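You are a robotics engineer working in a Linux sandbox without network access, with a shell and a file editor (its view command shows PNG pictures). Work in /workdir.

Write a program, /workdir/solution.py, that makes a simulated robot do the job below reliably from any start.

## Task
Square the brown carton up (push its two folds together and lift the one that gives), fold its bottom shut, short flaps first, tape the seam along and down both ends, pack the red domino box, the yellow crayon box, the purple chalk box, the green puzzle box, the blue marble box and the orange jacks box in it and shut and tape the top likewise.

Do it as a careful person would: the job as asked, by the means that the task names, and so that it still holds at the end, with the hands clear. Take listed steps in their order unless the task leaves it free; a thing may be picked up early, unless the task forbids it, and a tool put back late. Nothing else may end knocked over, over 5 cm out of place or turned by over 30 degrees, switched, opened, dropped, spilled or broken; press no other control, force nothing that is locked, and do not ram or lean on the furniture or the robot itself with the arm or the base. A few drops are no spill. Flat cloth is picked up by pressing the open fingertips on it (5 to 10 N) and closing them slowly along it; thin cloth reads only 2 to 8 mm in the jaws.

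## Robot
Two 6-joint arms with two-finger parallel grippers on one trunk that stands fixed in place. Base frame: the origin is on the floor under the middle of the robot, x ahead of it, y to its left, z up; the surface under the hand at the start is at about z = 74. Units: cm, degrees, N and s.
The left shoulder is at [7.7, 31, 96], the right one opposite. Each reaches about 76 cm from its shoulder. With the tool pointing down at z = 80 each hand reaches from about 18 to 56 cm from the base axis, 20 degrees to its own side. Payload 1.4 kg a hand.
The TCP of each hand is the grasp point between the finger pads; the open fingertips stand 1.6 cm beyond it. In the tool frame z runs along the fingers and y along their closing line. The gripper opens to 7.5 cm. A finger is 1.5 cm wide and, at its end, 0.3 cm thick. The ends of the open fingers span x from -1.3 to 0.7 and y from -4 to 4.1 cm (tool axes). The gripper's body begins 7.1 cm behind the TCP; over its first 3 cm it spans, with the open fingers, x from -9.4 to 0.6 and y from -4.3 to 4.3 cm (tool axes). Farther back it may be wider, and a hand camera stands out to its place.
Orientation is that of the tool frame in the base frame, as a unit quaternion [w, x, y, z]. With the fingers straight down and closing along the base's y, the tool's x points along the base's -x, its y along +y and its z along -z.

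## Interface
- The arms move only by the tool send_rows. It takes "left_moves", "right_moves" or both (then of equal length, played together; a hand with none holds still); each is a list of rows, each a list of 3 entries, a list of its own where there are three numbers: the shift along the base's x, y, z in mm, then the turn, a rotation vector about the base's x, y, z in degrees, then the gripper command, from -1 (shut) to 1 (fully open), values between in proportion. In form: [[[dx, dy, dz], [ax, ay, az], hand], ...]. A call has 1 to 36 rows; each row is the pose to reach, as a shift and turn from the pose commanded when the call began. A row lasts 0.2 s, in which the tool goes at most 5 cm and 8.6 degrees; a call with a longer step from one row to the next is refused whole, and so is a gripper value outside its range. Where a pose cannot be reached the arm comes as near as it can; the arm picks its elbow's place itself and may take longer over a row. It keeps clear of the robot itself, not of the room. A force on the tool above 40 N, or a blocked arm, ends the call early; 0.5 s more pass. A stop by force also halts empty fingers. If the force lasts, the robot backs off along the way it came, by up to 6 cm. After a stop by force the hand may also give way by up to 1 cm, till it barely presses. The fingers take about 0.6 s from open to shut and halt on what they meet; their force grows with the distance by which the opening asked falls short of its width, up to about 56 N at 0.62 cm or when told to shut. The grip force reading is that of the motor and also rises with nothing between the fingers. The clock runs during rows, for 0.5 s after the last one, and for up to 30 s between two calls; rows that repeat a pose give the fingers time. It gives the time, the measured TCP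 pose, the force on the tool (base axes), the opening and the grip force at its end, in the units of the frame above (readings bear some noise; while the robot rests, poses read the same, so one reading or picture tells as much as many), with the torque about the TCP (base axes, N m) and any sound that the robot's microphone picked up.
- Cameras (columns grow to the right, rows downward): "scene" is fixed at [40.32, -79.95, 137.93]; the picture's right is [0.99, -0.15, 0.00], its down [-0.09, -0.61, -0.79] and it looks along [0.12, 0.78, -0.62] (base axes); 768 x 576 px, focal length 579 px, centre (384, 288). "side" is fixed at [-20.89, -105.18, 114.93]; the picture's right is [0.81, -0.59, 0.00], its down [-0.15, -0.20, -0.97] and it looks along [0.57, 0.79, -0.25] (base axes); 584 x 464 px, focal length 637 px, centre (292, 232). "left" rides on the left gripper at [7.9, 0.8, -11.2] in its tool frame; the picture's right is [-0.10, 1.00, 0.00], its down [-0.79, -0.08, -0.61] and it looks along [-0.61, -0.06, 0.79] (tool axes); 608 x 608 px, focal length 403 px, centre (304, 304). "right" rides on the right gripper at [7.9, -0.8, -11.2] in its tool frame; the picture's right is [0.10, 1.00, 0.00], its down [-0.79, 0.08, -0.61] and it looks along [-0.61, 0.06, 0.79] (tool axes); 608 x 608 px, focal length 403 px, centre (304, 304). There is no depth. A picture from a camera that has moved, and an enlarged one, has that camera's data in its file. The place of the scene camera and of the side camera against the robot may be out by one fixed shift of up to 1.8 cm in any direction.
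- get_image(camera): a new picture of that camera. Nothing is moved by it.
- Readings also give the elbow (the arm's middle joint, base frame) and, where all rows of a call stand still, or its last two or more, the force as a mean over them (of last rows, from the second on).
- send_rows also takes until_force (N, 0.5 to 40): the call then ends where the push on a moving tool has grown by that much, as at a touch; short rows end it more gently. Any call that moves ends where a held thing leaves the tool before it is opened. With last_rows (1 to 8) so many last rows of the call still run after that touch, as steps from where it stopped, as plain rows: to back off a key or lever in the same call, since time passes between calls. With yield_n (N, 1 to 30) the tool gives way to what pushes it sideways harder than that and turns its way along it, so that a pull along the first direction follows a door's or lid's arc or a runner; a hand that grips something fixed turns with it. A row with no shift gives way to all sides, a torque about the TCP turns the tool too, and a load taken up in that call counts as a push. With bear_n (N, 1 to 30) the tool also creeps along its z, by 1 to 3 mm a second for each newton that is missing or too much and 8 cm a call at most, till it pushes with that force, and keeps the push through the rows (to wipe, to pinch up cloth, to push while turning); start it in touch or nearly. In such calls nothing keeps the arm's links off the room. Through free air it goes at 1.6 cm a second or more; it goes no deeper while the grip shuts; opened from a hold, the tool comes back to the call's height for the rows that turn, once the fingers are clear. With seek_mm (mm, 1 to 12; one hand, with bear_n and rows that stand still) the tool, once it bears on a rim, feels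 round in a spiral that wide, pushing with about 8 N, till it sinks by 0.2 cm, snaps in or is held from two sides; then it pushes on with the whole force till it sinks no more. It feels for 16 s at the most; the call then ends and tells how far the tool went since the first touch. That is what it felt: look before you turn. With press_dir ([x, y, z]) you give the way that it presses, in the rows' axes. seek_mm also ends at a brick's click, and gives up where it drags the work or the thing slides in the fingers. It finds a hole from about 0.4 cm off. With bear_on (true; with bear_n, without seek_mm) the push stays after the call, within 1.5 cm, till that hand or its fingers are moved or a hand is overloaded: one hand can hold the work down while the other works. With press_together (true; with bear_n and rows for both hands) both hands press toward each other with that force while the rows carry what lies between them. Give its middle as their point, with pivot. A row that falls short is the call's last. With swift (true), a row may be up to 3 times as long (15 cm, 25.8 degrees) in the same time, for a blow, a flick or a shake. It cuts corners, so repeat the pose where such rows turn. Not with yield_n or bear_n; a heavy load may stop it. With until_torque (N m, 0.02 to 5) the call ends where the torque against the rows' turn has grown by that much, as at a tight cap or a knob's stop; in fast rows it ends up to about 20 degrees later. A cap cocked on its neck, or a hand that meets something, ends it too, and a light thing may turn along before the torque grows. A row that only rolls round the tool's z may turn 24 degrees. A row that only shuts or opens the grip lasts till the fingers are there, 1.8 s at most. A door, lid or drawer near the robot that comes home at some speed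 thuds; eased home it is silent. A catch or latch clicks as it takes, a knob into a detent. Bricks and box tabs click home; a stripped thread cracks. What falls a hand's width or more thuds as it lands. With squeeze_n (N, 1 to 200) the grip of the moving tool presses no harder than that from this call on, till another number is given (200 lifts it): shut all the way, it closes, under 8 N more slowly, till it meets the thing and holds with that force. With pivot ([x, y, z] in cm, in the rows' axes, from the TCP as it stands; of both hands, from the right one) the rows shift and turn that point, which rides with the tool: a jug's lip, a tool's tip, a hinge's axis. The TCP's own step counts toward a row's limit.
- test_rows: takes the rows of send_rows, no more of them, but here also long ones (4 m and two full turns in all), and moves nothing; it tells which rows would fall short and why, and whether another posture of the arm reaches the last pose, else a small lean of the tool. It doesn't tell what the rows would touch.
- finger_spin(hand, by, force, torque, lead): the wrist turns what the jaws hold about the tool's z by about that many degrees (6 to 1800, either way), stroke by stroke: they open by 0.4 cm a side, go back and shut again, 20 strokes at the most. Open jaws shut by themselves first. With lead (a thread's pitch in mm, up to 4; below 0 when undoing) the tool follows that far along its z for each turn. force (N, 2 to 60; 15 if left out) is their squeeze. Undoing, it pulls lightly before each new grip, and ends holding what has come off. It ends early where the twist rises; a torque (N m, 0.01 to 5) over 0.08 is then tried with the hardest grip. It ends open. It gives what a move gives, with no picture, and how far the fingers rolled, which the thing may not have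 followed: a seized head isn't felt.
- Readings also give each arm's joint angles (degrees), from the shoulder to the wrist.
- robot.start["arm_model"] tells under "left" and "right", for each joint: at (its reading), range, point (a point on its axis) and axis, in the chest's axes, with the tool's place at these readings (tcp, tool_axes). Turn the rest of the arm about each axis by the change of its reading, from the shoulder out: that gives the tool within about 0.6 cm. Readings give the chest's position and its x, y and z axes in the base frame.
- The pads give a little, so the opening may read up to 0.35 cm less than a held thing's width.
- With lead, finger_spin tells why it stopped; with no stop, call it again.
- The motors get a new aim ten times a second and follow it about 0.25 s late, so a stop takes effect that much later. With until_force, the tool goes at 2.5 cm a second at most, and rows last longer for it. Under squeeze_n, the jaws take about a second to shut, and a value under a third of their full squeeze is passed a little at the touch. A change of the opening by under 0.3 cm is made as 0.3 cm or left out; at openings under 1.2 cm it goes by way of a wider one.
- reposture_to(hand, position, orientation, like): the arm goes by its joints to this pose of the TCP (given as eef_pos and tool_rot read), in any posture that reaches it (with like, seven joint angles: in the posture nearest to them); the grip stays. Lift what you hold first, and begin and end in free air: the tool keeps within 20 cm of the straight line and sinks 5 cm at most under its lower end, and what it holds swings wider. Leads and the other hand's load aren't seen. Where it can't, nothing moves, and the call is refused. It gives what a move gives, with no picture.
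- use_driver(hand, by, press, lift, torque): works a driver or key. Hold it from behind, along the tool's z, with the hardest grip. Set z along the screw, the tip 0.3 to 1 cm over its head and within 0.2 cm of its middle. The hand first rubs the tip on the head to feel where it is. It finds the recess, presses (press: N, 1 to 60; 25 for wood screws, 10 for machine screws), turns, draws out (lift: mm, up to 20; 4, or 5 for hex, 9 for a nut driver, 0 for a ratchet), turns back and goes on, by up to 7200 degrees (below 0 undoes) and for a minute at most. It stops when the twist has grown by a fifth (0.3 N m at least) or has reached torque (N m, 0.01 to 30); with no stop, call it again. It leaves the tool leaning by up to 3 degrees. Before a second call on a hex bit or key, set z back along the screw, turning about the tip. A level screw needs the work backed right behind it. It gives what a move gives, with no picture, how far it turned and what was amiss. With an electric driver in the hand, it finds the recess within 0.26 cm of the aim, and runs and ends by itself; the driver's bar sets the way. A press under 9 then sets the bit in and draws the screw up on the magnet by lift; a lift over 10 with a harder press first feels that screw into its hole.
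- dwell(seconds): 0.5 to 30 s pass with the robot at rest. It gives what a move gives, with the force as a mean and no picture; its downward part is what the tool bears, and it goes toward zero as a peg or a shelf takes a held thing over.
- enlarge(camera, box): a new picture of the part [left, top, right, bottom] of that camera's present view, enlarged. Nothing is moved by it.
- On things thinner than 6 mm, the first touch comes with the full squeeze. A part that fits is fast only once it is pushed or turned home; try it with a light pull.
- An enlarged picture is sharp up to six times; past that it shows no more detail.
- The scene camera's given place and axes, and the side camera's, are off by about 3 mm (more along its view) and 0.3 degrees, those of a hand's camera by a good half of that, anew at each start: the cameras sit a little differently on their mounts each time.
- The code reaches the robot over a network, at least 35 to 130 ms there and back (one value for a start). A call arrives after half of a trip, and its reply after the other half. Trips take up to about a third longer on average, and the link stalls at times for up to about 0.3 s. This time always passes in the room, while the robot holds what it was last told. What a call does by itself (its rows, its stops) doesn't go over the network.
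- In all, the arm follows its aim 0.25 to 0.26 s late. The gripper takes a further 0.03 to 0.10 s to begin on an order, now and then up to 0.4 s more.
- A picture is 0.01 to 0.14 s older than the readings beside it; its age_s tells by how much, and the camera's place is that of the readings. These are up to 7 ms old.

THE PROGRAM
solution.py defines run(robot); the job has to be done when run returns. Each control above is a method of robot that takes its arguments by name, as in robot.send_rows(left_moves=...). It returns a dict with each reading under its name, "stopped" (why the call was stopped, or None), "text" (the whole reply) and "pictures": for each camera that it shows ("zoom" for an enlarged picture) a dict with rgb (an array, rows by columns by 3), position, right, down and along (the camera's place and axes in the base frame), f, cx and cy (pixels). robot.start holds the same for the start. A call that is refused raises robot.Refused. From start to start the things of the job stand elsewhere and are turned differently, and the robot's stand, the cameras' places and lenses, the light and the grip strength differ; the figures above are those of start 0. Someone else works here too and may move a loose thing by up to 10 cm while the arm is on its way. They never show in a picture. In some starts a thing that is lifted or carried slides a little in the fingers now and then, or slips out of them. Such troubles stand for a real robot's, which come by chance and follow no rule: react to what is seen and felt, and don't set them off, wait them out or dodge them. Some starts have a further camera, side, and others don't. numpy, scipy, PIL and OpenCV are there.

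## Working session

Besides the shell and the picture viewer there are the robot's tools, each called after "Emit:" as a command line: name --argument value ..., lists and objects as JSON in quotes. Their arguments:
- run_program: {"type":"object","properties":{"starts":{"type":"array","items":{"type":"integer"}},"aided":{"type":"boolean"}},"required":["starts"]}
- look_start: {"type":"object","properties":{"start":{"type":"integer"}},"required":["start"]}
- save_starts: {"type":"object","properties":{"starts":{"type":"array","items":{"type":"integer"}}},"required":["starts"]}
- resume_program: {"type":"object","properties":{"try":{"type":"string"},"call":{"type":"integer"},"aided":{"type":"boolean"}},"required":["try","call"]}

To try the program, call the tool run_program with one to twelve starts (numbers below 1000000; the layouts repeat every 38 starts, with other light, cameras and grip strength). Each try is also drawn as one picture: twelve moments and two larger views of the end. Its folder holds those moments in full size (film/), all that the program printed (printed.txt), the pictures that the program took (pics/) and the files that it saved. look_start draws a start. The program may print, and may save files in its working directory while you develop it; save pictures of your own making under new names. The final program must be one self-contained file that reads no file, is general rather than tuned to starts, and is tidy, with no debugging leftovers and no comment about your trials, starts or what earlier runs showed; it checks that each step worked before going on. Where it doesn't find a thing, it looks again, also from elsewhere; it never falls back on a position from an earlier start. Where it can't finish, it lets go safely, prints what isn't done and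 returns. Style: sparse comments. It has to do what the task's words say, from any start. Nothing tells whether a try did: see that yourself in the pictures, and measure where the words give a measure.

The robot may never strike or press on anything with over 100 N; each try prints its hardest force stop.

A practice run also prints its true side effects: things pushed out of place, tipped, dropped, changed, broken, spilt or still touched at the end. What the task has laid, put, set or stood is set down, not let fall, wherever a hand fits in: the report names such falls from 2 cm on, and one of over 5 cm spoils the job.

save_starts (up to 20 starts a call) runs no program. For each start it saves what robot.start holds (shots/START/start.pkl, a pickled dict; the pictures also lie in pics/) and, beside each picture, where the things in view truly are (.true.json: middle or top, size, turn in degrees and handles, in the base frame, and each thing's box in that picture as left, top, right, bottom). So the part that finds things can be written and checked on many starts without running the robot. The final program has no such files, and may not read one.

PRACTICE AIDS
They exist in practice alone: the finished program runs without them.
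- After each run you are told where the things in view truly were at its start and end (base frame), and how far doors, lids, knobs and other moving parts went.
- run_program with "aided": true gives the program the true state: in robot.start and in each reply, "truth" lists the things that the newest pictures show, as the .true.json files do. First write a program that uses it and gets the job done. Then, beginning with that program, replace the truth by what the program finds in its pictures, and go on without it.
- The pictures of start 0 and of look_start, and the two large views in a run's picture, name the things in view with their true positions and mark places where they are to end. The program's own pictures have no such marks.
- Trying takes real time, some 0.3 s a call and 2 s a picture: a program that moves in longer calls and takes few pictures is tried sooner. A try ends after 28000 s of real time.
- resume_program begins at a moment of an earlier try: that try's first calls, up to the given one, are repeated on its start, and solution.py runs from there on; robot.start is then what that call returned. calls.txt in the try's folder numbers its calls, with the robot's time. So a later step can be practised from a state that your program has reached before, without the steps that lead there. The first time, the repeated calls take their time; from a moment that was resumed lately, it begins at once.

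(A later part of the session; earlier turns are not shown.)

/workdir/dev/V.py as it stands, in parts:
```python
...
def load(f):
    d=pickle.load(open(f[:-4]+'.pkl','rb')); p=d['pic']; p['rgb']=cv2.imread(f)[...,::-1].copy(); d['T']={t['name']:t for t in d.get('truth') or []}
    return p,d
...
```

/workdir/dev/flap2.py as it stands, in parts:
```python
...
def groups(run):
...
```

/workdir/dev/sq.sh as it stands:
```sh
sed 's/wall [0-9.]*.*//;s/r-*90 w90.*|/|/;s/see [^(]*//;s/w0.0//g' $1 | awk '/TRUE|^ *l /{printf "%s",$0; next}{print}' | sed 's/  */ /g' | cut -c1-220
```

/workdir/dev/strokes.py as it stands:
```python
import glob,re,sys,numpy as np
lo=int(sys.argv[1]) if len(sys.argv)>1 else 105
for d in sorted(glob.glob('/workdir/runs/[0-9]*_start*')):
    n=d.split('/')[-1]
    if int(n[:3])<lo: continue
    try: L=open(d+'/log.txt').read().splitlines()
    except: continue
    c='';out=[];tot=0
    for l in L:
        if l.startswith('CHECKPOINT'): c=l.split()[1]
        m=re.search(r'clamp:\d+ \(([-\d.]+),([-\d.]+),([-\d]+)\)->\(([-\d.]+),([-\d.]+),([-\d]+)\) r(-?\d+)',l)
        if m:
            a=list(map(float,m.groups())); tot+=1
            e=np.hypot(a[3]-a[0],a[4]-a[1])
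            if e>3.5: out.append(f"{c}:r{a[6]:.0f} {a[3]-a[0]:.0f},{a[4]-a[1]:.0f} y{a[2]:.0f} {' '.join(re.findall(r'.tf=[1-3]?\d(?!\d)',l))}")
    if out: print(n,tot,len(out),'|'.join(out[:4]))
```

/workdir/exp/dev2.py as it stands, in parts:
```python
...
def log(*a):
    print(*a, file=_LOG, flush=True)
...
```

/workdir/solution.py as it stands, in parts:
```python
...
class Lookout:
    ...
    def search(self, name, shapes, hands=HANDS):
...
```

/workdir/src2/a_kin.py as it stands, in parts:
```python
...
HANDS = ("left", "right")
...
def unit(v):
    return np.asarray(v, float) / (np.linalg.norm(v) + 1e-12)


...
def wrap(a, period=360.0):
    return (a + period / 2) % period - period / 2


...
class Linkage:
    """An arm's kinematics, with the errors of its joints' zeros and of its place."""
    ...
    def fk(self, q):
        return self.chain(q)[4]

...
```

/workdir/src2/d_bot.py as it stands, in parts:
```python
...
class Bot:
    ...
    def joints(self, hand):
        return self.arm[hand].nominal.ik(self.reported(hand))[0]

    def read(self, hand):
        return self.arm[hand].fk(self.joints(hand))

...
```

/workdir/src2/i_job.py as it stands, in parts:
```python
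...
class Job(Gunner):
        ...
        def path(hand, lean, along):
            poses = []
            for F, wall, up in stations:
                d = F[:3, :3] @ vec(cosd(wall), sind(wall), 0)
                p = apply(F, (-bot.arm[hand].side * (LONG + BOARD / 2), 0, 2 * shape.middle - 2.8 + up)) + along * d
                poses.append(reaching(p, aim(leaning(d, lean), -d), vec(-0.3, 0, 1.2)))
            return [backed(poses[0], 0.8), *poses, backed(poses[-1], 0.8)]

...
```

View /workdir/pics/a.png

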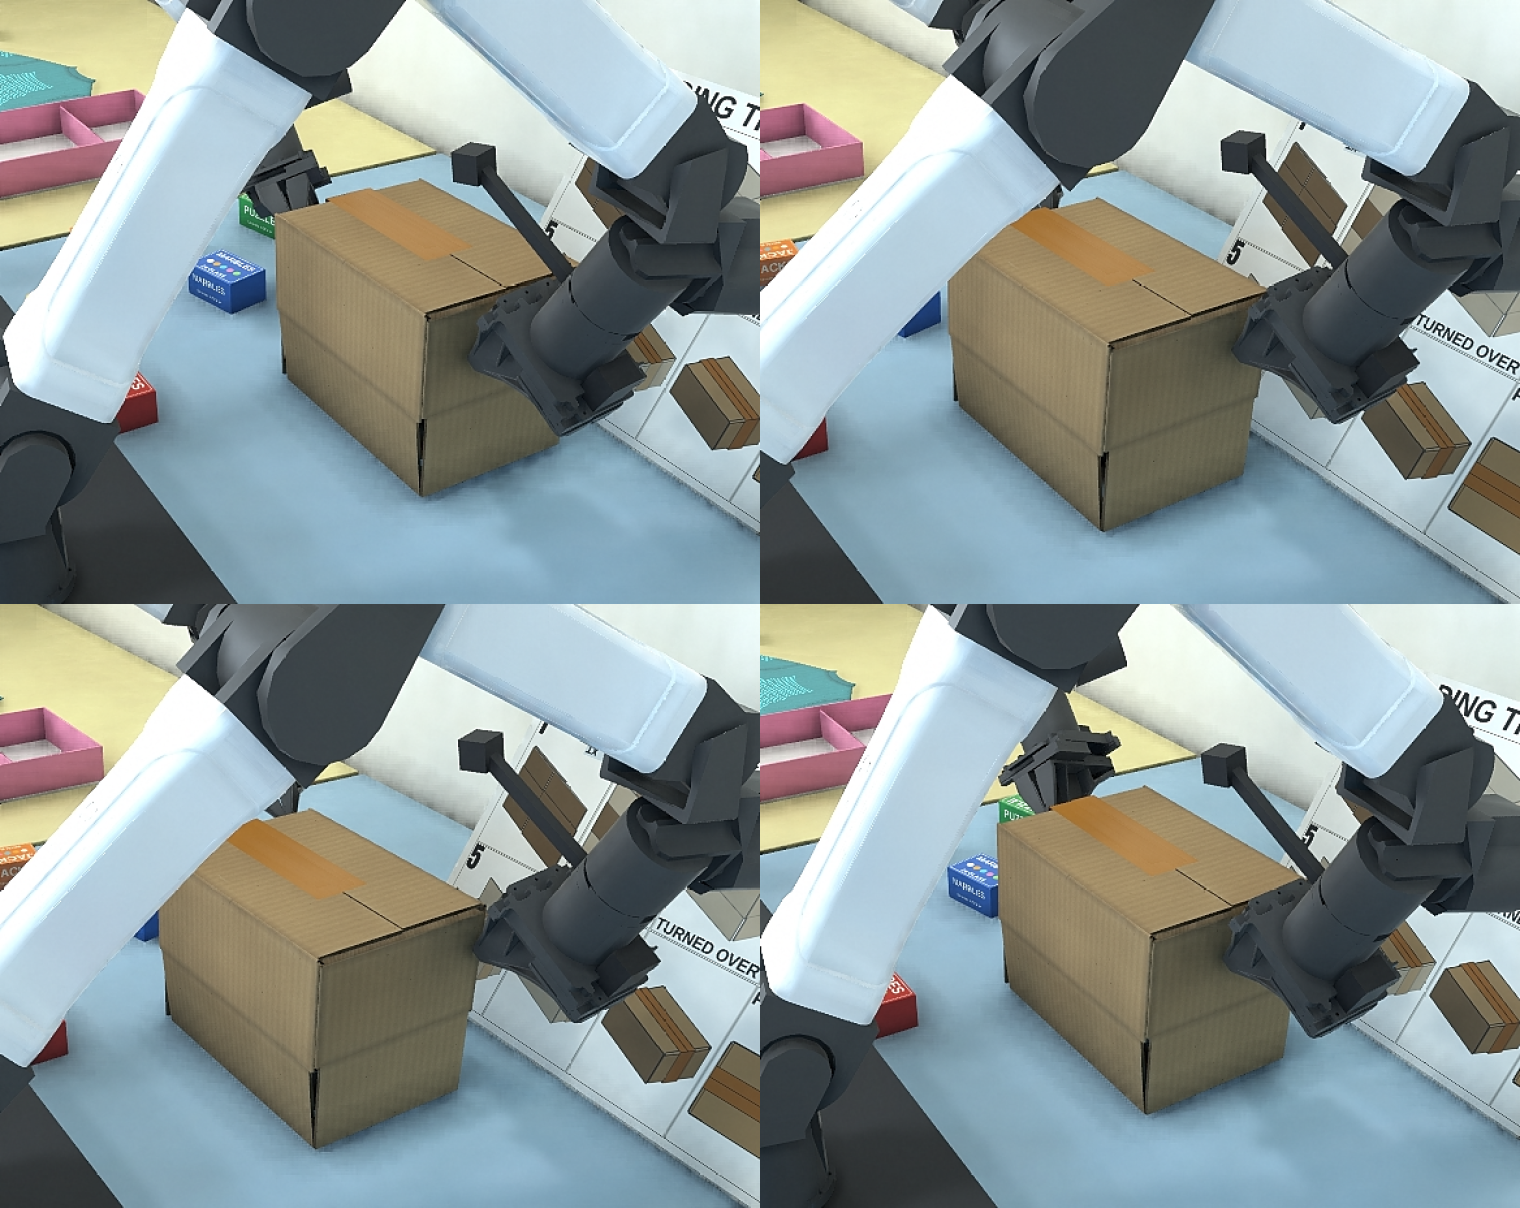

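```bash
cd /workdir; for s in 54 56; do echo == $s; awk '/CHECKPOINT half /{f=1} /CHECKPOINT taped /{f=0} f' runs/126_start$s/log.txt | grep "clamp\|FAIL\|CHECK" | sed 's/wall [0-9.]*//;s/r-*90 w90.*|/|/;s/see [^(]*//;s/tilt 90//;s/[a-z]bf=[0-9]*//g' | sed 's/  */ /g' | cut -c1-120 | head -32; done; python3 dev/strokes.py 90
```

```text
== 54
CHECKPOINT half call 369 t 526.3 real 595
 (43.0,-13.0,-44)->(44.7,-11.1,-47) | [39.1, -15.9, 86.1] yaw -48.0 
 (43.0,-13.0,46)->(44.1,-11.7,43) | [49.2, -17.0, 86.1] yaw 42.0 btf=6 
 (43.0,-13.0,90)->(50.9,-12.1,88) | [58.5, -12.0, 86.1] yaw 88.0 btf=6 
 (43.0,-13.0,90)->(51.3,-12.2,87) | [58.9, -12.2, 86.1] yaw 87.0 btf=6 
 (43.0,-13.0,90)->(51.7,-13.0,91) | [59.4, -12.5, 86.1] yaw 91.0 btf=6 
 (43.0,-13.0,90)->(51.9,-12.7,91) | [59.5, -12.3, 86.1] yaw 90.0 btf=6 
 (43.0,-13.0,90)->(51.8,-12.8,90) | [59.5, -12.4, 86.1] yaw 90.0 btf=6 
 (43.0,-13.0,90)->(51.8,-12.9,90) | [59.4, -12.4, 86.1] yaw 90.0 btf=6 
 (43.0,-13.0,90)->(51.9,-12.9,89) | [59.5, -12.7, 86.1] yaw 89.0 btf=6 
 (43.0,-13.0,90)->(52.1,-12.8,91) | [59.7, -12.3, 86.1] yaw 90.0 btf=6 
 !! FAIL g:2854>slide:1658 the carton does not slide
 (43.0,-13.0,90)->(52.1,-12.6,90) | [59.7, -12.1, 86.1] yaw 90.0 btf=6 
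 (43.0,-13.0,90)->(51.9,-12.8,90) | [59.6, -12.4, 86.1] yaw 90.0 btf=6 
 (43.0,-13.0,90)->(51.9,-13.2,91) | [59.6, -12.6, 86.1] yaw 91.0 btf=6 
 (43.0,-13.0,90)->(51.9,-12.7,90) | [59.6, -12.3, 86.1] yaw 90.0 btf=6 
 (43.0,-13.0,90)->(52.1,-12.9,90) | [59.7, -12.4, 86.1] yaw 90.0 btf=6 
 (43.0,-13.0,90)->(52.3,-12.9,89) | [59.9, -12.6, 86.1] yaw 89.0 btf=6 
 (43.0,-13.0,90)->(52.7,-11.5,88) | [60.3, -11.4, 86.1] yaw 87.0 btf=6 
 (43.0,-13.0,90)->(52.9,-11.7,88) | [60.5, -11.6, 86.1] yaw 87.0 btf=6 
 (43.0,-13.0,90)->(53.0,-11.6,87) | [60.6, -11.6, 86.1] yaw 87.0 btf=6 
 (43.0,-13.0,90)->(53.2,-12.4,89) | [60.9, -12.1, 86.1] yaw 89.0 btf=6 
 !! FAIL g:2854>slide:1658 the carton does not slide
 (43.0,-13.0,90)->(53.1,-11.8,87) | [60.7, -11.8, 86.1] yaw 87.0 btf=6 
 (43.0,-13.0,90)->(53.1,-11.9,86) | [60.7, -11.9, 86.1] yaw 86.0 btf=6 
 (43.0,-13.0,90)->(53.0,-11.9,86) | [60.6, -12.0, 86.1] yaw 86.0 btf=6 
 (43.0,-13.0,90)->(53.1,-11.7,86) | [60.7, -11.8, 86.1] yaw 85.0 btf=6 
 (43.0,-13.0,90)->(53.1,-11.6,86) | [60.7, -11.8, 86.1] yaw 85.0 btf=6 
 (43.0,-13.0,90)->(53.1,-11.7,86) | [60.8, -11.8, 86.1] yaw 85.0 btf=6 
 (43.0,-13.0,90)->(53.4,-12.4,89) | [61.0, -12.1, 86.1] yaw 89.0 btf=6 
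 (43.0,-13.0,90)->(53.3,-12.3,89) | [61.0, -12.0, 86.1] yaw 88.0 btf=6 
 (43.0,-13.0,90)->(53.5,-12.3,88) | [61.1, -12.1, 86.1] yaw 88.0 btf=6 
== 56
CHECKPOINT half call 362 t 561.4 real 617
 (43.0,-13.0,-44)->(44.6,-11.8,-46) | [38.0, -17.3, 86.1] yaw -46.0 
 (43.0,-13.0,46)->(43.9,-12.1,43) | [48.2, -17.9, 86.1] yaw 44.0 btf=7 
 (43.0,-13.0,90)->(51.9,-13.7,90) | [58.4, -13.6, 86.1] yaw 91.0 btf=7 
 (43.0,-13.0,90)->(52.3,-13.6,90) | [58.9, -13.5, 86.1] yaw 91.0 btf=7 
 (43.0,-13.0,90)->(52.6,-13.4,90) | [59.2, -13.5, 86.1] yaw 90.0 btf=7 
 (43.0,-13.0,90)->(53.7,-13.4,89) | [60.3, -13.5, 86.1] yaw 89.0 btf=7 
 (43.0,-13.0,90)->(54.2,-13.8,91) | [60.8, -13.7, 86.1] yaw 92.0 btf=7 
 (43.0,-13.0,90)->(55.4,-13.5,91) | [62.0, -13.3, 86.1] yaw 92.0 btf=7 
 (43.0,-13.0,90)->(56.1,-13.9,90) | [62.7, -13.8, 86.1] yaw 91.0 btf=7 
 (43.0,-13.0,90)->(56.7,-14.2,94) | [63.3, -13.7, 86.1] yaw 94.0 btf=7 
 !! FAIL g:2854>slide:1658 the carton does not slide
 (43.0,-13.0,90)->(57.0,-14.0,95) | [63.6, -13.4, 86.1] yaw 95.0 btf=7 
 (43.0,-13.0,90)->(57.1,-12.6,89) | [63.6, -12.7, 86.1] yaw 91.0 btf=7 
 (43.0,-13.0,90)->(57.5,-13.9,93) | [64.1, -13.4, 86.1] yaw 94.0 btf=7 
 (43.0,-13.0,90)->(57.5,-13.7,94) | [64.1, -13.1, 86.1] yaw 95.0 btf=7 
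 (43.0,-13.0,90)->(57.6,-15.1,99) | [64.1, -13.8, 86.1] yaw 100.0 btf=7 
 (43.0,-13.0,90)->(48.5,-13.5,89) | [55.2, -13.6, 86.1] yaw 89.0 
 (43.0,-13.0,90)->(44.1,-13.2,91) | [50.7, -13.1, 86.1] yaw 91.0 btf=7 
CHECKPOINT turned call 830 t 1370.3 real 1350
106_start13 9 1 half:r-90 5,4 y-44 
106_start26 12 1 half2:r90 4,3 y-44 
118_start2 5 1 orange:r90 -10,8 y-90 btf=4
120_start49 10 1 half:r-90 5,0 y90 
126_start51 8 1 half:r-90 4,4 y-44 
126_start54 50 48 half:r-90 8,1 y90 btf=6|half:r-90 8,1 y90 btf=6|half:r-90 9,0 y90 btf=6|half:r-90 9,0 y90 btf=6
126_start56 22 14 half:r-90 9,-1 y90 btf=7|half:r-90 9,-1 y90 btf=7|half:r-90 10,-0 y90 btf=7|half:r-90 11,-0 y90 btf=7
127_start54 4 1 :r-90 6,0 y90 btf=6
```

```bash
cd /workdir; for s in 54 56; do n=$(grep "CHECKPOINT half " runs/126_start$s/log.txt | awk '{print $4}'); echo == $s; awk -v n=$n '$1>n && $1<n+85' runs/126_start$s/trace.txt | grep "clamp:[0-9]* " | grep " p\[" | sed 's/slide:[0-9]*>//;s/<genexpr>//;s/w0.0//g;s/  */ /g' | cut -c1-170 | head -22; done
```

```text
== 54
380 clamp:1623 l [43.2 -0.6 85.8] e[ 0. -0.2 0.3] r1 p[ 0. -7. -0.] r [ 43.5 -23.3 85.6] e[-0.2 0.5 0.1] r2 p[-0. 7. -0.]
381 clamp:1630 l [38.1 -2. 85.6] e[-0.6 0.1 -0.7] r2 p[ 3. -6. -0.] r [ 47.9 -22.8 86.7] e[0. 0.4 0.4] r2 p[-3. 6. -0.]
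382 clamp:1630 l [36.1 -3.6 85.5] e[-0.7 0.1 -0.8] r2 p[ 4. -6. -0.] r [ 49.7 -22. 86.7] e[0. 0.1 0.4] r2 p[-4. 6. -0.]
383 clamp:1630 l [35.8 -4.5 85.5] e[-0.5 0.1 -0.8] r2 p[ 5. -5. -0.] r [ 51. -21.6 86.7] e[0.3 0. 0.5] r2 p[-5. 5. -0.]
384 clamp:1630 l [35.1 -5. 85.5] e[-0.2 0.3 -0.8] r2 p[ 5. -5. -0.] r [ 51.4 -21.1 86.8] e[0.3 0. 0.5] r2 p[-5. 5. -0.]
402 clamp:1623 l [50.4 -5.6 85. ] e[-0.4 -0.3 -0.5] r1 p[-4. -4. -0.] r [ 38.7 -16.7 85.6] e[ 0.1 -0. 0.1] r1 p[ 4. 4. -0.]
403 clamp:1630 l [47.4 -4.2 85. ] e[-0.8 0.2 -1.3] r2 p[-3. -5. -0.] r [ 41.2 -19. 86.3] e[ 0.7 -0.4 0. ] r2 p[ 3. 5. -0.]
404 clamp:1630 l [44.1 -4.2 85. ] e[-1.3 -0.1 -1.3] r3 p[-1. -6. -0.] r [ 43.4 -20.1 86.6] e[ 0.8 -0.2 0.3] r2 p[ 1. 6. -0.]
405 clamp:1630 l [41.5 -4.7 85.2] e[-0.9 -0.2 -1. ] r3 p[ 1. -6. -0.] r [ 45.3 -20.3 86.3] e[0.3 0. 0. ] r1 p[-1. 6. -0.]
406 clamp:1630 l [39.4 -5.9 85.6] e[-0.4 -0.2 -0.7] r2 p[ 3. -5. -0.] r [ 47.2 -19.8 86.3] e[ 0. 0.1 -0. ] r0 p[-3. 5. -0.]
407 clamp:1630 l [38.4 -6.6 85.6] e[-0.1 -0.1 -0.7] r1 p[ 3. -5. -0.] r [ 48.1 -19.4 86.3] e[ 0. -0. 0.1] r0 p[-3. 5. -0.]
408 clamp:1630 l [38. -6.9 85.7] e[ 0.1 0.1 -0.6] r0 p[ 4. -4. -0.] r [ 48.4 -19. 86.3] e[-0.1 -0.1 -0. ] r1 p[-4. 4. -0.]
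409 clamp:1630 l [37.3 -7.6 85.8] e[ 0.1 0.1 -0.5] r0 p[ 4. -4. -0.] r [ 48.9 -18.7 86.3] e[-0.1 -0. -0. ] r0 p[-4. 4. -0.]
431 clamp:1623 l [52.5 -3.9 84.7] e[-0.4 -0.4 -0.8] r1 p[-5. -5. -0.] r [ 35.1 -19.7 85.7] e[-0.2 0.1 0.2] r1 p[ 5. 5. -0.]
432 clamp:1630 l [49.9 -2.1 85.2] e[ 0.1 0. -1.1] r2 p[-4. -6. -0.] r [ 37.6 -22.1 86.2] e[-0. -0. -0.1] r0 p[ 4. 6. -0.]
433 clamp:1630 l [46.3 -1.2 85.2] e[-0.2 0.2 -1.1] r2 p[-2. -7. -0.] r [ 40.3 -23.8 86.3] e[ 0. -0. -0.] r0 p[ 2. 7. -0.]
434 clamp:1630 l [44.4 -1.2 85.4] e[-0.3 0.3 -0.9] r2 p[-1. -7. -0.] r [ 41.6 -24.3 86.3] e[-0. -0.1 -0. ] r0 p[ 1. 7. -0.]
435 clamp:1630 l [43.9 -1.4 85.4] e[-0.1 0.3 -0.9] r1 p[-0. -7. -0.] r [ 42.5 -24.6 86.2] e[-0. -0.1 -0.1] r0 p[ 0. 7. -0.]
436 clamp:1630 l [42.4 -2.7 85.7] e[-0.7 -0.8 -0.6] r1 p[-0. -7. -0.] r [ 42.5 -23.9 86.6] e[-0.5 0.7 0.3] r2 p[ 0. 7. -0.]
== 56
372 clamp:1623 l [44.9 -1.2 85.7] e[ 0. -0.2 0.2] r0 p[-0. -7. -0.] r [ 42.8 -23.8 85.7] e[-0.4 0.5 0.2] r2 p[ 0. 7. -0.]
373 clamp:1630 l [40.6 -1.5 85.2] e[-0.6 0.2 -1.1] r2 p[ 2. -7. -0.] r [ 46.7 -23.6 87.1] e[0.5 0.4 0.8] r2 p[-2. 7. -0.]
374 clamp:1630 l [37.4 -2.9 85.6] e[-0.4 0.1 -0.7] r2 p[ 3. -6. -0.] r [ 49.4 -22.7 87.3] e[0.4 0.3 1. ] r2 p[-3. 6. -0.]
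375 clamp:1630 l [36. -3.9 85.6] e[-0.4 0.2 -0.7] r1 p[ 4. -5. -0.] r [ 50.5 -21.9 87.2] e[0.3 0.2 0.9] r2 p[-4. 5. -0.]
376 clamp:1630 l [35.7 -4.6 85.6] e[-0.2 0.3 -0.7] r1 p[ 5. -5. -0.] r [ 51. -21.8 87.3] e[ 0.3 -0.1 1. ] r2 p[-5. 5. -0.]
377 clamp:1630 l [35. -5. 85.6] e[ 0. 0.5 -0.6] r1 p[ 5. -5. -0.] r [ 51.5 -21.1 87.3] e[ 0.5 -0.1 1. ] r2 p[-5. 5. -0.]
395 clamp:1623 l [50.3 -6.2 85.3] e[-0.3 -0.3 -0.2] r1 p[-4. -4. -0.] r [ 39.1 -17.5 86.1] e[ 0.5 -0.1 0.6] r1 p[ 4. 4. -0.]
396 clamp:1630 l [47.6 -4.6 85.2] e[-0.4 0.4 -1. ] r2 p[-3. -5. -0.] r [ 41.4 -19.3 86.9] e[ 0.9 -0.2 0.6] r2 p[ 3. 5. -0.]
397 clamp:1630 l [44.1 -4.5 85.2] e[-1.1 -0. -1.1] r3 p[-1. -6. -0.] r [ 43.7 -20.5 87.1] e[ 1. -0.3 0.8] r3 p[ 1. 6. -0.]
398 clamp:1630 l [41.6 -4.9 85.6] e[-0.8 -0. -0.7] r2 p[ 1. -6. -0.] r [ 45.5 -20.5 86.8] e[0.6 0. 0.5] r2 p[-1. 6. -0.]
399 clamp:1630 l [39.6 -5.8 85.9] e[-0.1 0.1 -0.4] r1 p[ 3. -5. -0.] r [ 47.5 -19.9 86.8] e[0.4 0.1 0.5] r1 p[-3. 5. -0.]
400 clamp:1630 l [38.6 -6.6 86. ] e[ 0.1 0.1 -0.3] r1 p[ 3. -5. -0.] r [ 48.4 -19.4 86.8] e[ 0.4 -0.1 0.5] r2 p[-3. 5. -0.]
401 clamp:1630 l [38.1 -7.1 86.1] e[ 0.4 0.3 -0.2] r1 p[ 4. -4. -0.] r [ 48.6 -19.3 86.7] e[ 0.5 -0.5 0.4] r2 p[-4. 4. -0.]
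402 clamp:1630 l [37.2 -7.5 85.9] e[ 0.2 0.3 -0.4] r1 p[ 4. -4. -0.] r [ 49. -18.6 86.8] e[ 0.6 -0.5 0.5] r3 p[-4. 4. -0.]
420 clamp:1623 l [52.2 -4.3 84.4] e[-0.5 -0.4 -1.1] r1 p[-5. -5. -0.] r [ 35.5 -20.4 85.8] e[ 0.2 -0.1 0.3] r1 p[ 5. 5. -0.]
421 clamp:1630 l [49.7 -2.2 84.6] e[ 0.1 0.3 -1.7] r2 p[-4. -6. -0.] r [ 38.4 -22.5 86.7] e[ 0.7 -0.2 0.4] r2 p[ 4. 6. -0.]
422 clamp:1630 l [46.4 -1.4 84.9] e[-0. 0.3 -1.4] r2 p[-2. -7. -0.] r [ 40.6 -23.9 86.7] e[ 0.4 -0.1 0.4] r1 p[ 2. 7. -0.]
423 clamp:1630 l [44.6 -1.3 85.2] e[-0.1 0.4 -1.1] r2 p[-1. -7. -0.] r [ 42.1 -24.4 86.7] e[ 0.5 -0.2 0.4] r1 p[ 1. 7. -0.]
424 clamp:1630 l [43.8 -1.3 85. ] e[ 0. 0.7 -1.3] r2 p[-0. -7. -0.] r [ 42.5 -24.5 86.7] e[ 0.6 -0.3 0.4] r1 p[ 0. 7. -0.]
425 clamp:1630 l [41.9 -4.1 86.1] e[-1. -1.8 -0.2] r3 p[-0. -7. -0.] r [ 42. -22.4 87.3] e[-0.4 1.8 1. ] r4 p[ 0. 7. -0.]
```

```bash
cd /workdir; grep -a " p\[" runs/128*/trace.txt | sed 's/<genexpr>//;s/w0.0//g;s/  */ /g' | cut -c1-170 | head -44; for d in runs/126_* runs/120_*; do echo -n "$d "; grep -m1 "  tape " $d/log.txt | cut -c1-22; done
```

```text
452 run:2778>main:2892 l [51. -0.4 85.9] e[-0.3 -0.2 0.4] r1 p[-0. -7. 0.] r [ 50.4 -23.6 85.6] e[0. 0.4 0.1] r2 p[0. 7. 0.]
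453 run:2778>main:2892 l [46.6 -0.5 85.2] e[-0.5 0.4 -1.1] r2 p[-0. -7. 0.] r [ 47. -23.9 86.3] e[ 0.3 0.3 -0. ] r2 p[0. 7. 0.]
454 run:2778>main:2892 l [44.6 -1.3 85.3] e[-0.6 0.3 -1. ] r2 p[-0. -7. 0.] r [ 44.3 -24.7 86. ] e[ 0.1 0.1 -0.3] r1 p[0. 7. 0.]
455 run:2778>main:2892 l [42.5 -4. 87.3] e[-1. -2.4 1. ] r5 p[-0. -7. 0.] r [ 42.6 -23.2 86.4] e[-0.3 1.5 0.1] r3 p[0. 7. 0.]
479 run:2778>main:2892 l [50.8 -1.4 85.8] e[-0.3 -0.1 0.3] r1 p[ 0. -7. 0.] r [ 51.6 -24.6 85.6] e[-0.1 0.5 0.1] r2 p[-0. 7. 0.]
480 run:2778>main:2892 l [46.8 -1.2 86.7] e[-0.2 0.3 -0.8] r2 p[ 0. -7. 0.] r [ 47.4 -24.5 87.3] e[ 0. 0.2 -0.1] r2 p[-0. 7. 0.]
481 run:2778>main:2892 l [44.6 -1.4 86.7] e[-0.3 0.4 -0.8] r2 p[ 0. -7. 0.] r [ 44.8 -24.7 87.4] e[ 0.1 0.2 -0.1] r2 p[-0. 7. 0.]
482 run:2778>main:2892 l [42.5 -3.8 87.9] e[-0.8 -2. 0.4] r3 p[-0. -7. 0.] r [ 42.4 -22.8 88.1] e[-0.5 2.1 0.6] r5 p[0. 7. 0.]
506 run:2778>main:2892 l [51.2 -1.4 83.3] e[-0.2 -0.2 0.1] r1 p[ 0. -7. 0.] r [ 51.5 -24.5 83. ] e[-0. 0.5 -0.2] r2 p[-0. 7. 0.]
507 run:2778>main:2892 l [46.7 -1.1 83.2] e[-0.4 0.4 -0.8] r2 p[ 0. -7. 0.] r [ 47.4 -24.4 84. ] e[ 0.1 0.3 -0. ] r2 p[-0. 7. 0.]
508 run:2778>main:2892 l [44.8 -1.4 83. ] e[-0.3 0.5 -0.9] r2 p[ 0. -7. 0.] r [ 44.7 -24.7 84. ] e[ 0.1 0.2 -0. ] r2 p[-0. 7. 0.]
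509 run:2778>main:2892 l [42.5 -4.1 84.6] e[-0.8 -2.1 0.6] r3 p[-0. -7. 0.] r [ 42.4 -22.7 84.6] e[-0.5 2.2 0.6] r5 p[0. 7. 0.]
534 run:2778>main:2892 l [50.9 -1.4 85.6] e[-0.5 -0.3 0.1] r1 p[ 0. -10. 0.] r [ 51.9 -24.4 85.2] e[-0.1 0.6 -0.3] r2 p[-0. 10. 0.]
535 run:2778>main:2892 l [46.2 -1.2 84.4] e[-1. 0.4 -1.9] r4 p[ 0. -10. 0.] r [ 47.7 -24.2 86.3] e[ 0.3 0.4 -0. ] r2 p[-0. 10. 0.]
536 run:2778>main:2892 l [45.1 -1.3 84.4] e[-0.6 0.7 -1.9] r3 p[ 0. -10. 0.] r [ 44.4 -24.4 86.4] e[-0.2 0.5 0.2] r2 p[-0. 10. 0.]
537 run:2778>main:2892 l [43.3 -1.6 84.9] e[-0.3 0.7 -1.4] r3 p[ -0. -10. 0.] r [ 43.2 -24.7 86.4] e[0.1 0.3 0.1] r2 p[ 0. 10. 0.]
553 run:2778>main:2891 l [46.8 -1.2 85.8] e[-0.1 -0.2 0.3] r1 p[-0. -7. 0.] r [ 46.7 -24.5 85.5] e[-0.1 0.4 -0. ] r2 p[0. 7. 0.]
554 run:2778>main:2891 l [48.8 -1.4 86.6] e[-0.2 -0.1 0.3] r0 p[-0. -7. 0.] r [ 49.4 -24.6 86.9] e[0.4 0. 0.7] r2 p[0. 7. 0.]
555 run:2778>main:2891 l [50.2 -1.4 86.5] e[-0.2 -0.2 0.2] r0 p[-0. -7. 0.] r [ 50.1 -24.6 86.9] e[0.4 0.1 0.6] r2 p[0. 7. 0.]
556 run:2778>main:2891 l [51. -1.5 86.5] e[-0.2 -0.2 0.2] r0 p[-0. -7. 0.] r [ 51. -24.6 87. ] e[0.3 0.2 0.7] r2 p[0. 7. 0.]
572 run:2778>main:2892 l [46.6 -1.6 86.1] e[ 0. -0.3 0.6] r2 p[ 0. -7. 0.] r [ 47. -24.6 85.5] e[-0. 0.4 -0. ] r2 p[-0. 7. 0.]
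573 run:2778>main:2892 l [44.7 -1.3 86. ] e[-0.1 0.3 -0.3] r1 p[ 0. -7. 0.] r [ 45.4 -24.4 86.2] e[ 0.3 0.3 -0.1] r2 p[-0. 7. 0.]
574 run:2778>main:2892 l [43.7 -1.6 86. ] e[-0.1 0.3 -0.3] r1 p[ 0. -7. 0.] r [ 43.7 -24.8 86.3] e[0.2 0.1 0. ] r1 p[-0. 7. 0.]
575 run:2778>main:2892 l [43.1 -1.5 85.9] e[-0. 0.3 -0.4] r1 p[-0. -7. 0.] r [ 43.1 -24.7 86.3] e[ 0.3 0.1 -0. ] r1 p[0. 7. 0.]
591 run:2778>main:2891 l [43.6 -1.2 86.3] e[ 0.1 -0.3 0.8] r2 p[ 0. -7. 2.] r [ 44.5 -24.5 85.9] e[0.3 0.3 0.4] r2 p[-0. 7. 2.]
592 run:2778>main:2891 l [47.5 -1.5 87.2] e[ 0.3 -0.2 0.9] r2 p[ 0. -7. 2.] r [ 48.2 -24.6 87.2] e[ 0.6 -0. 0.9] r3 p[-0. 7. 2.]
593 run:2778>main:2891 l [49.4 -1.5 87.4] e[ 0.1 -0.3 1.1] r2 p[ 0. -7. 2.] r [ 49.6 -24.7 87.3] e[ 0.5 -0. 1. ] r2 p[-0. 7. 2.]
594 run:2778>main:2891 l [51. -1.5 87.5] e[ 0.1 -0.4 1.2] r2 p[-0. -7. 2.] r [ 50.9 -24.6 87.4] e[0.4 0. 1.1] r2 p[0. 7. 2.]
620 run:2778>main:2892 l [43.6 -1.7 86.2] e[ 0. -0.3 0.7] r2 p[ 0. -7. 2.] r [ 44.6 -24.8 86. ] e[0. 0.4 0.5] r2 p[-0. 7. 2.]
621 run:2778>main:2892 l [43.2 -1.6 86.6] e[-0.1 0.1 0.3] r1 p[ 0. -7. 2.] r [ 44.1 -24.6 86.8] e[0.4 0.1 0.5] r2 p[-0. 7. 2.]
622 run:2778>main:2892 l [42.9 -1.6 86.7] e[-0.3 0.1 0.4] r0 p[ 0. -7. 2.] r [ 43.5 -24.7 86.8] e[0.6 0.1 0.5] r2 p[-0. 7. 2.]
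623 run:2778>main:2892 l [42.9 -1.5 86.5] e[-0.4 0.1 0.2] r0 p[-0. -7. 2.] r [ 43. -24.7 86.7] e[0.5 0.1 0.4] r2 p[0. 7. 2.]
640 run:2778>main:2891 l [43.2 -1.2 85.7] e[ 0. -0.2 0.2] r1 p[ 0. -7. 0.] r [ 43.8 -24.4 85.6] e[-0.1 0.4 0.1] r2 p[-0. 7. 0.]
641 run:2778>main:2891 l [47.1 -1.3 86.3] e[ 0.1 0. -0. ] r1 p[ 0. -7. 0.] r [ 47.8 -24.5 86.9] e[0.4 0.1 0.6] r2 p[-0. 7. 0.]
642 run:2778>main:2891 l [49.3 -1.4 86.2] e[-0. 0. -0.1] r1 p[ 0. -7. 0.] r [ 49.6 -24.6 86.9] e[0.4 0.1 0.6] r2 p[-0. 7. 0.]
643 run:2778>main:2891 l [51.1 -1.6 86.3] e[ 0.1 -0.2 0. ] r1 p[-0. -7. 0.] r [ 50.8 -24.6 86.9] e[0.3 0.2 0.6] r2 p[0. 7. 0.]
666 run:2778>main:2892 l [40.1 0.4 86.3] e[ 0.2 -0.2 0.8] r2 p[ 1. -7. 0.] r [ 44.8 -22.3 85.6] e[0.1 0.4 0.2] r2 p[-1. 7. 0.]
667 run:2778>main:2892 l [41.8 -0.3 86.3] e[0.3 0.3 0. ] r1 p[ 1. -7. 0.] r [ 43.9 -23.4 86.3] e[0.1 0.1 0. ] r1 p[-1. 7. 0.]
668 run:2778>main:2892 l [42.2 -1.2 86.3] e[0.2 0.3 0. ] r1 p[ 0. -7. 0.] r [ 43.4 -24.3 86.3] e[ 0.1 0. -0. ] r1 p[-0. 7. 0.]
669 run:2778>main:2892 l [43.1 -1.7 86.3] e[0.2 0.2 0. ] r1 p[-0. -7. 0.] r [ 43.1 -24.8 86.3] e[ 0.2 -0.1 -0. ] r1 p[0. 7. 0.]
runs/126_start51   tape [ 6.3 15.8] rip
runs/126_start52   tape [ 6.3 15.8] rip
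runs/126_start53   tape [ 6.3 15.8] rip
runs/126_start54   tape [ 6.3 15.8] rip
runs/126_start55   tape [ 6.8 16.3] rip
runs/126_start56   tape [ 6.3 15.8] rip
runs/126_start57   tape [ 6.3 16.3] rip
runs/126_start88   tape [ 6.3 15.8] rip
runs/120_start40   tape [ 6.8 15.8] rip
runs/120_start44   tape [ 6.3 15.3] rip
runs/120_start45   tape [ 6.3 15.8] rip
runs/120_start46   tape [ 6.3 15.8] rip
runs/120_start47   tape [ 6.3 15.3] rip
runs/120_start48   tape [ 6.3 15.8] rip
runs/120_start49   tape [ 6.3 15.8] rip
runs/120_start50 
```

```bash
cd /workdir; cat > dev/post.py <<'EOF'
exec(open('/workdir/dev/V.py').read())
import re
def rows(d):
    out={}
    with open(d+'/joints.pk','rb') as f:
        while True:
            try: r=pickle.load(f)
            except Exception: break
            out[r[0]]=r
    return out
L={h:Linkage(h) for h in HANDS}
for d in sys.argv[1:]:
    J=rows(d); tr=[l for l in open(d+'/trace.txt',errors='ignore') if re.match(r'\d+ \S*clamp:\d+ l ',l) and ' p[' in l]
    ns=[int(l.split()[0]) for l in tr]; groups=[]
    for n in ns:
        if groups and n-groups[-1][-1]<3: groups[-1].append(n)
        else: groups.append([n])
    sees=[m for m in (re.search(r'clamp:\d+ \(([-\d.]+),([-\d.]+),([-\d]+)\)->\(([-\d.]+),([-\d.]+),([-\d]+)\) r(-?\d+)',l) for l in open(d+'/log.txt')) if m]
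    print('==',d,len(groups),len(sees))
    for g,m in list(zip(groups,sees))[:int(os.environ.get('N',6))] if not os.environ.get('A') else list(zip(groups,sees))[int(os.environ['A']):][:6]:
        a=list(map(float,m.groups())); s=''
        for h in HANDS:
            for n in (g[0],g[-2] if len(g)>1 else g[0]):
                r=J[n][3][h]; T=L[h].fk(r[1]); s+=f' {h[0]}'+str((T[:3,:3].T@unit(r[4])).round(2))
        print(f'r{a[6]:.0f} y{a[2]:.0f} err {a[3]-a[0]:.1f},{a[4]-a[1]:.1f},{wrap(a[5]-a[2],180):.0f}',s)
EOF
N=4 python3 dev/post.py runs/126_start5[1-7] runs/120_start49; A=14 python3 dev/post.py runs/126_start56
```

```text
== runs/126_start51 8 8
r-90 y-44 err 4.4,3.8,-3  l[-0.13 -0.49  0.86] l[-0.13 -0.53  0.84] r[0.69 0.27 0.67] r[0.89 0.02 0.46]
r-90 y46 err 0.1,0.0,-4  l[ 0.47 -0.71  0.52] l[-0.18 -0.53  0.83] r[0.29 0.55 0.78] r[0.89 0.27 0.37]
r-90 y90 err 0.2,0.0,2  l[ 0.88 -0.32  0.36] l[ 0.87 -0.35  0.34] r[0.53 0.49 0.69] r[ 0.73 -0.24  0.64]
r90 y-90 err 0.4,0.2,3  l[ 0.3  -0.64  0.71] l[ 0.3  -0.64  0.7 ] r[0.29 0.6  0.75] r[0.27 0.66 0.7 ]
== runs/126_start52 9 8
r-90 y-44 err 0.0,0.3,-2  l[-0.12 -0.47  0.87] l[-0.13 -0.48  0.87] r[0.31 0.62 0.72] r[0.87 0.19 0.46]
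r-90 y46 err -0.1,0.2,1  l[ 0.81 -0.37  0.45] l[ 0.17 -0.7   0.7 ] r[0.32 0.62 0.72] r[0.88 0.19 0.43]
r-90 y90 err 0.9,-0.1,-4  l[ 0.89 -0.05  0.46] l[ 0.51 -0.53  0.68] r[0.21 0.67 0.71] r[0.23 0.67 0.7 ]
r90 y-90 err 0.4,0.3,0  l[ 0.29 -0.62  0.73] l[ 0.3  -0.63  0.72] r[0.47 0.45 0.76] r[0.46 0.49 0.74]
== runs/126_start53 9 8
r-90 y-44 err 0.8,0.8,-1  l[-0.11 -0.47  0.88] l[-0.11 -0.48  0.87] r[0.33 0.58 0.74] r[0.89 0.11 0.44]
r-90 y46 err 0.1,0.2,0  l[ 0.81 -0.4   0.43] l[ 0.19 -0.68  0.71] r[0.35 0.59 0.73] r[0.89 0.13 0.44]
r-90 y90 err 0.3,0.0,-2  l[ 0.89 -0.05  0.44] l[ 0.5  -0.52  0.69] r[0.24 0.64 0.73] r[0.27 0.65 0.71]
r90 y-90 err -0.2,0.1,-1  l[ 0.29 -0.61  0.73] l[ 0.29 -0.6   0.74] r[0.49 0.4  0.77] r[0.51 0.44 0.74]
== runs/126_start54 50 50
r-90 y-44 err 1.7,1.9,-3  l[-0.12 -0.49  0.87] l[-0.16 -0.57  0.81] r[0.35 0.58 0.74] r[0.86 0.21 0.47]
r-90 y46 err 1.1,1.3,-3  l[ 0.5  -0.65  0.57] l[-0.22 -0.54  0.81] r[0.32 0.6  0.73] r[0.89 0.16 0.43]
r-90 y90 err 7.9,0.9,-2  l[0.71 0.42 0.56] l[ 0.47 -0.21  0.85] r[0.57 0.47 0.68] r[ 0.69 -0.28  0.67]
r-90 y90 err 8.3,0.8,-3  l[ 0.58 -0.38  0.72] l[ 0.59 -0.39  0.7 ] r[0.84 0.07 0.54] r[0.85 0.06 0.52]
== runs/126_start55 12 9
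r-90 y-44 err 1.2,1.7,0  l[-0.12 -0.42  0.9 ] l[-0.16 -0.47  0.87] r[0.27 0.65 0.71] r[0.82 0.32 0.47]
== runs/126_start56 22 22
r-90 y90 err 14.6,-2.1,9  l[ 0.7  -0.35  0.63] l[ 0.64 -0.35  0.69] r[0.88 0.08 0.46] r[0.84 0.08 0.54]
r-90 y90 err 5.5,-0.5,-1  l[ 0.57 -0.41  0.71] l[ 0.6 -0.4  0.7] r[ 0.64 -0.42  0.64] r[ 0.65 -0.43  0.63]
r-90 y90 err 1.1,-0.2,1  l[ 0.29 -0.63  0.72] l[ 0.3  -0.64  0.7 ] r[0.84 0.08 0.54] r[0.84 0.07 0.54]
r90 y-90 err 1.0,-0.1,-4  l[-0.13 -0.47  0.87] l[-0.13 -0.49  0.86] r[0.47 0.42 0.77] r[0.48 0.45 0.75]
r90 y-90 err 0.3,-0.3,-3  l[ 0.28 -0.65  0.71] l[ 0.29 -0.64  0.71] r[0.49 0.42 0.76] r[0.48 0.45 0.75]
r90 y-44 err 0.0,-0.7,2  l[ 0.02 -0.69  0.73] l[ 0.02 -0.73  0.68] r[0.31 0.6  0.74] r[0.88 0.18 0.44]Traceback (most recent call last):
  File "/workdir/dev/post.py", line 24, in <module>
    r=J[n][3][h]; T=L[h].fk(r[1]); s+=f' {h[0]}'+str((T[:3,:3].T@unit(r[4])).round(2))
      ~^^^
KeyError: 409
```

```bash
cd /workdir; cat > dev/post.py <<'EOF'
exec(open('/workdir/dev/V.py').read())
import re
def rows(d):
    out={}
    with open(d+'/joints.pk','rb') as f:
        while True:
            try: r=pickle.load(f)
            except Exception: break
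            out[r[0]]=r
    return out
L={h:Linkage(h) for h in HANDS}; R=[]
for d in sorted(glob.glob('/workdir/runs/1[0-9][0-9]_*')):
    if not os.path.exists(d+'/joints.pk') or not os.path.exists(d+'/trace.txt'): continue
    key='main' if '/128_' in d else 'clamp'
    J=rows(d); tr=[l for l in open(d+'/trace.txt',errors='ignore') if re.match(rf'\d+ \S*{key}:\d+ l ',l) and ' p[' in l]
    ns=[int(l.split()[0]) for l in tr]; groups=[]
    for n in ns:
        if n not in J: continue
        if groups and n-groups[-1][-1]<12: groups[-1].append(n)
        else: groups.append([n])
    sees=[];last=None
    for l in open(d+'/log.txt'):
        m=re.search(r'see (\S+) \(([-\d.]+),([-\d.]+),([-\d]+)\)->\(([-\d.]+),([-\d.]+),([-\d]+)\) r(-?\d+)',l)
        if m:
            a=list(map(float,m.groups()[1:]))
            if re.search(rf'{key}:\d+$',m[1]) and (last or key=='clamp'): sees.append((last,a))
            last=a[3:6]
    if len(groups)!=len(sees): continue
    for g,(b,a) in zip(groups,sees):
        if b is None or len(g)<2: continue
        dirs=[]
        for h in HANDS:
            r=J[g[len(g)//2]][3][h]; T=L[h].fk(r[1]); dirs.append(T[:3,:3].T@unit(r[4])); p=r[4]
        t=unit(np.cross(p,Z))[:2]; want=(np.array(a[:2])-b[:2])@t; err=(np.array(a[3:5])-a[:2])@t
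        R.append((d[14:],a[6],wrap(a[2]-b[2],180),want,err,np.linalg.norm(p),*dirs))
pickle.dump(R,open('/tmp/strokes.pk','wb')); print(len(R))
seen=set()
for r in sorted(R,key=lambda r:r[6][0]+r[7][0]):
    if abs(r[3])>3 and abs(r[2])<25:
        k=(r[0],round(r[6][0]*5),round(r[7][0]*5),round(r[4]/r[3]*3))
        if k in seen: continue
        seen.add(k); print(f'{r[0][:3]}_{r[0][9:]:3s} r{r[1]:3.0f} want {r[3]:5.1f} got {1+r[4]/r[3]:4.1f} F{r[5]:.0f}',r[6].round(1),r[7].round(1))
EOF
python3 dev/post.py | awk 'NR==1||NR%2==0||$0~/got +(-?0\.[0-5])/' | head -90
```

```text
452
116_18  r 90 want  -3.6 got  0.8 F9 [-0.1 -0.5  0.9] [0.5 0.5 0.8]
117_35  r 90 want  -3.4 got  0.8 F9 [-0.1 -0.5  0.9] [0.5 0.5 0.7]
125_47  r 90 want  -4.1 got  0.6 F9 [-0.1 -0.5  0.9] [0.5 0.4 0.8]
126_51  r 90 want  -3.4 got  0.9 F9 [ 0.3 -0.6  0.7] [0.3 0.7 0.7]
126_51  r 90 want   3.5 got  1.3 F9 [ 0.3 -0.6  0.7] [0.3 0.7 0.7]
120_48  r 90 want  -3.3 got  0.9 F9 [ 0.3 -0.6  0.7] [0.3 0.6 0.7]
118_3   r 90 want  -3.6 got  1.0 F9 [ 0.3 -0.6  0.7] [0.3 0.6 0.7]
118_5   r 90 want  -3.9 got  0.9 F9 [ 0.3 -0.6  0.7] [0.3 0.6 0.7]
126_55  r 90 want  -4.2 got  1.0 F9 [ 0.3 -0.6  0.8] [0.4 0.6 0.7]
120_44  r 90 want  -4.7 got  1.0 F9 [ 0.3 -0.6  0.7] [0.4 0.5 0.7]
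120_40  r 90 want  -3.1 got  0.9 F9 [ 0.2 -0.6  0.8] [0.5 0.5 0.7]
118_4   r 90 want  -3.5 got  1.0 F9 [ 0.3 -0.6  0.8] [0.4 0.5 0.7]
117_36  r 90 want  -4.3 got  1.0 F9 [ 0.3 -0.6  0.7] [0.4 0.5 0.7]
126_88  r 90 want  -4.0 got  1.1 F9 [ 0.3 -0.6  0.7] [0.5 0.5 0.7]
116_12  r 90 want  -4.0 got  1.0 F9 [ 0.3 -0.6  0.7] [0.5 0.5 0.7]
106_23  r 90 want  -3.6 got  1.0 F9 [ 0.3 -0.6  0.7] [0.4 0.5 0.7]
116_12  r 90 want   3.6 got  1.0 F9 [ 0.3 -0.6  0.7] [0.5 0.5 0.8]
117_37  r 90 want   3.3 got  1.1 F9 [ 0.3 -0.6  0.7] [0.5 0.5 0.7]
117_34  r 90 want  -3.8 got  1.1 F9 [ 0.2 -0.6  0.7] [0.5 0.4 0.8]
126_88  r 90 want   4.2 got  1.0 F9 [ 0.3 -0.6  0.7] [0.5 0.5 0.7]
102_21  r 90 want  -3.3 got  1.0 F9 [ 0.3 -0.6  0.7] [0.5 0.4 0.7]
116_28  r 90 want   4.1 got  1.2 F9 [ 0.3 -0.6  0.7] [0.5 0.5 0.7]
106_26  r 90 want   5.9 got  1.1 F9 [ 0.4 -0.6  0.7] [0.5 0.5 0.7]
126_56  r-90 want  -5.5 got  0.8 F7 [ 0.3 -0.6  0.7] [0.8 0.1 0.5]
120_49  r-90 want  -4.7 got  0.7 F7 [ 0.3 -0.6  0.7] [0.9 0.1 0.5]
126_56  r-90 want -14.5 got  0.6 F7 [ 0.6 -0.4  0.7] [ 0.6 -0.4  0.6]
126_56  r-90 want  -9.3 got -0.0 F7 [ 0.6 -0.4  0.7] [0.8 0.1 0.5]
128_54  r-90 want   4.1 got -0.0 F7 [ 0.6 -0.4  0.7] [0.8 0.1 0.5]
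126_54  r-90 want  -8.9 got -0.0 F7 [ 0.6 -0.4  0.7] [0.8 0.1 0.5]
128_54  r-90 want  -8.7 got  0.6 F10 [ 0.6 -0.4  0.7] [0.8 0.1 0.5]
126_54  r-90 want  -9.3 got -0.0 F7 [ 0.7 -0.4  0.6] [0.8 0.1 0.6]
128_54  r-90 want  -7.8 got -0.1 F7 [ 0.7 -0.3  0.6] [0.9 0.1 0.5]
128_54  r-90 want   7.1 got  0.0 F7 [ 0.7 -0.4  0.6] [0.9 0.1 0.3]
```

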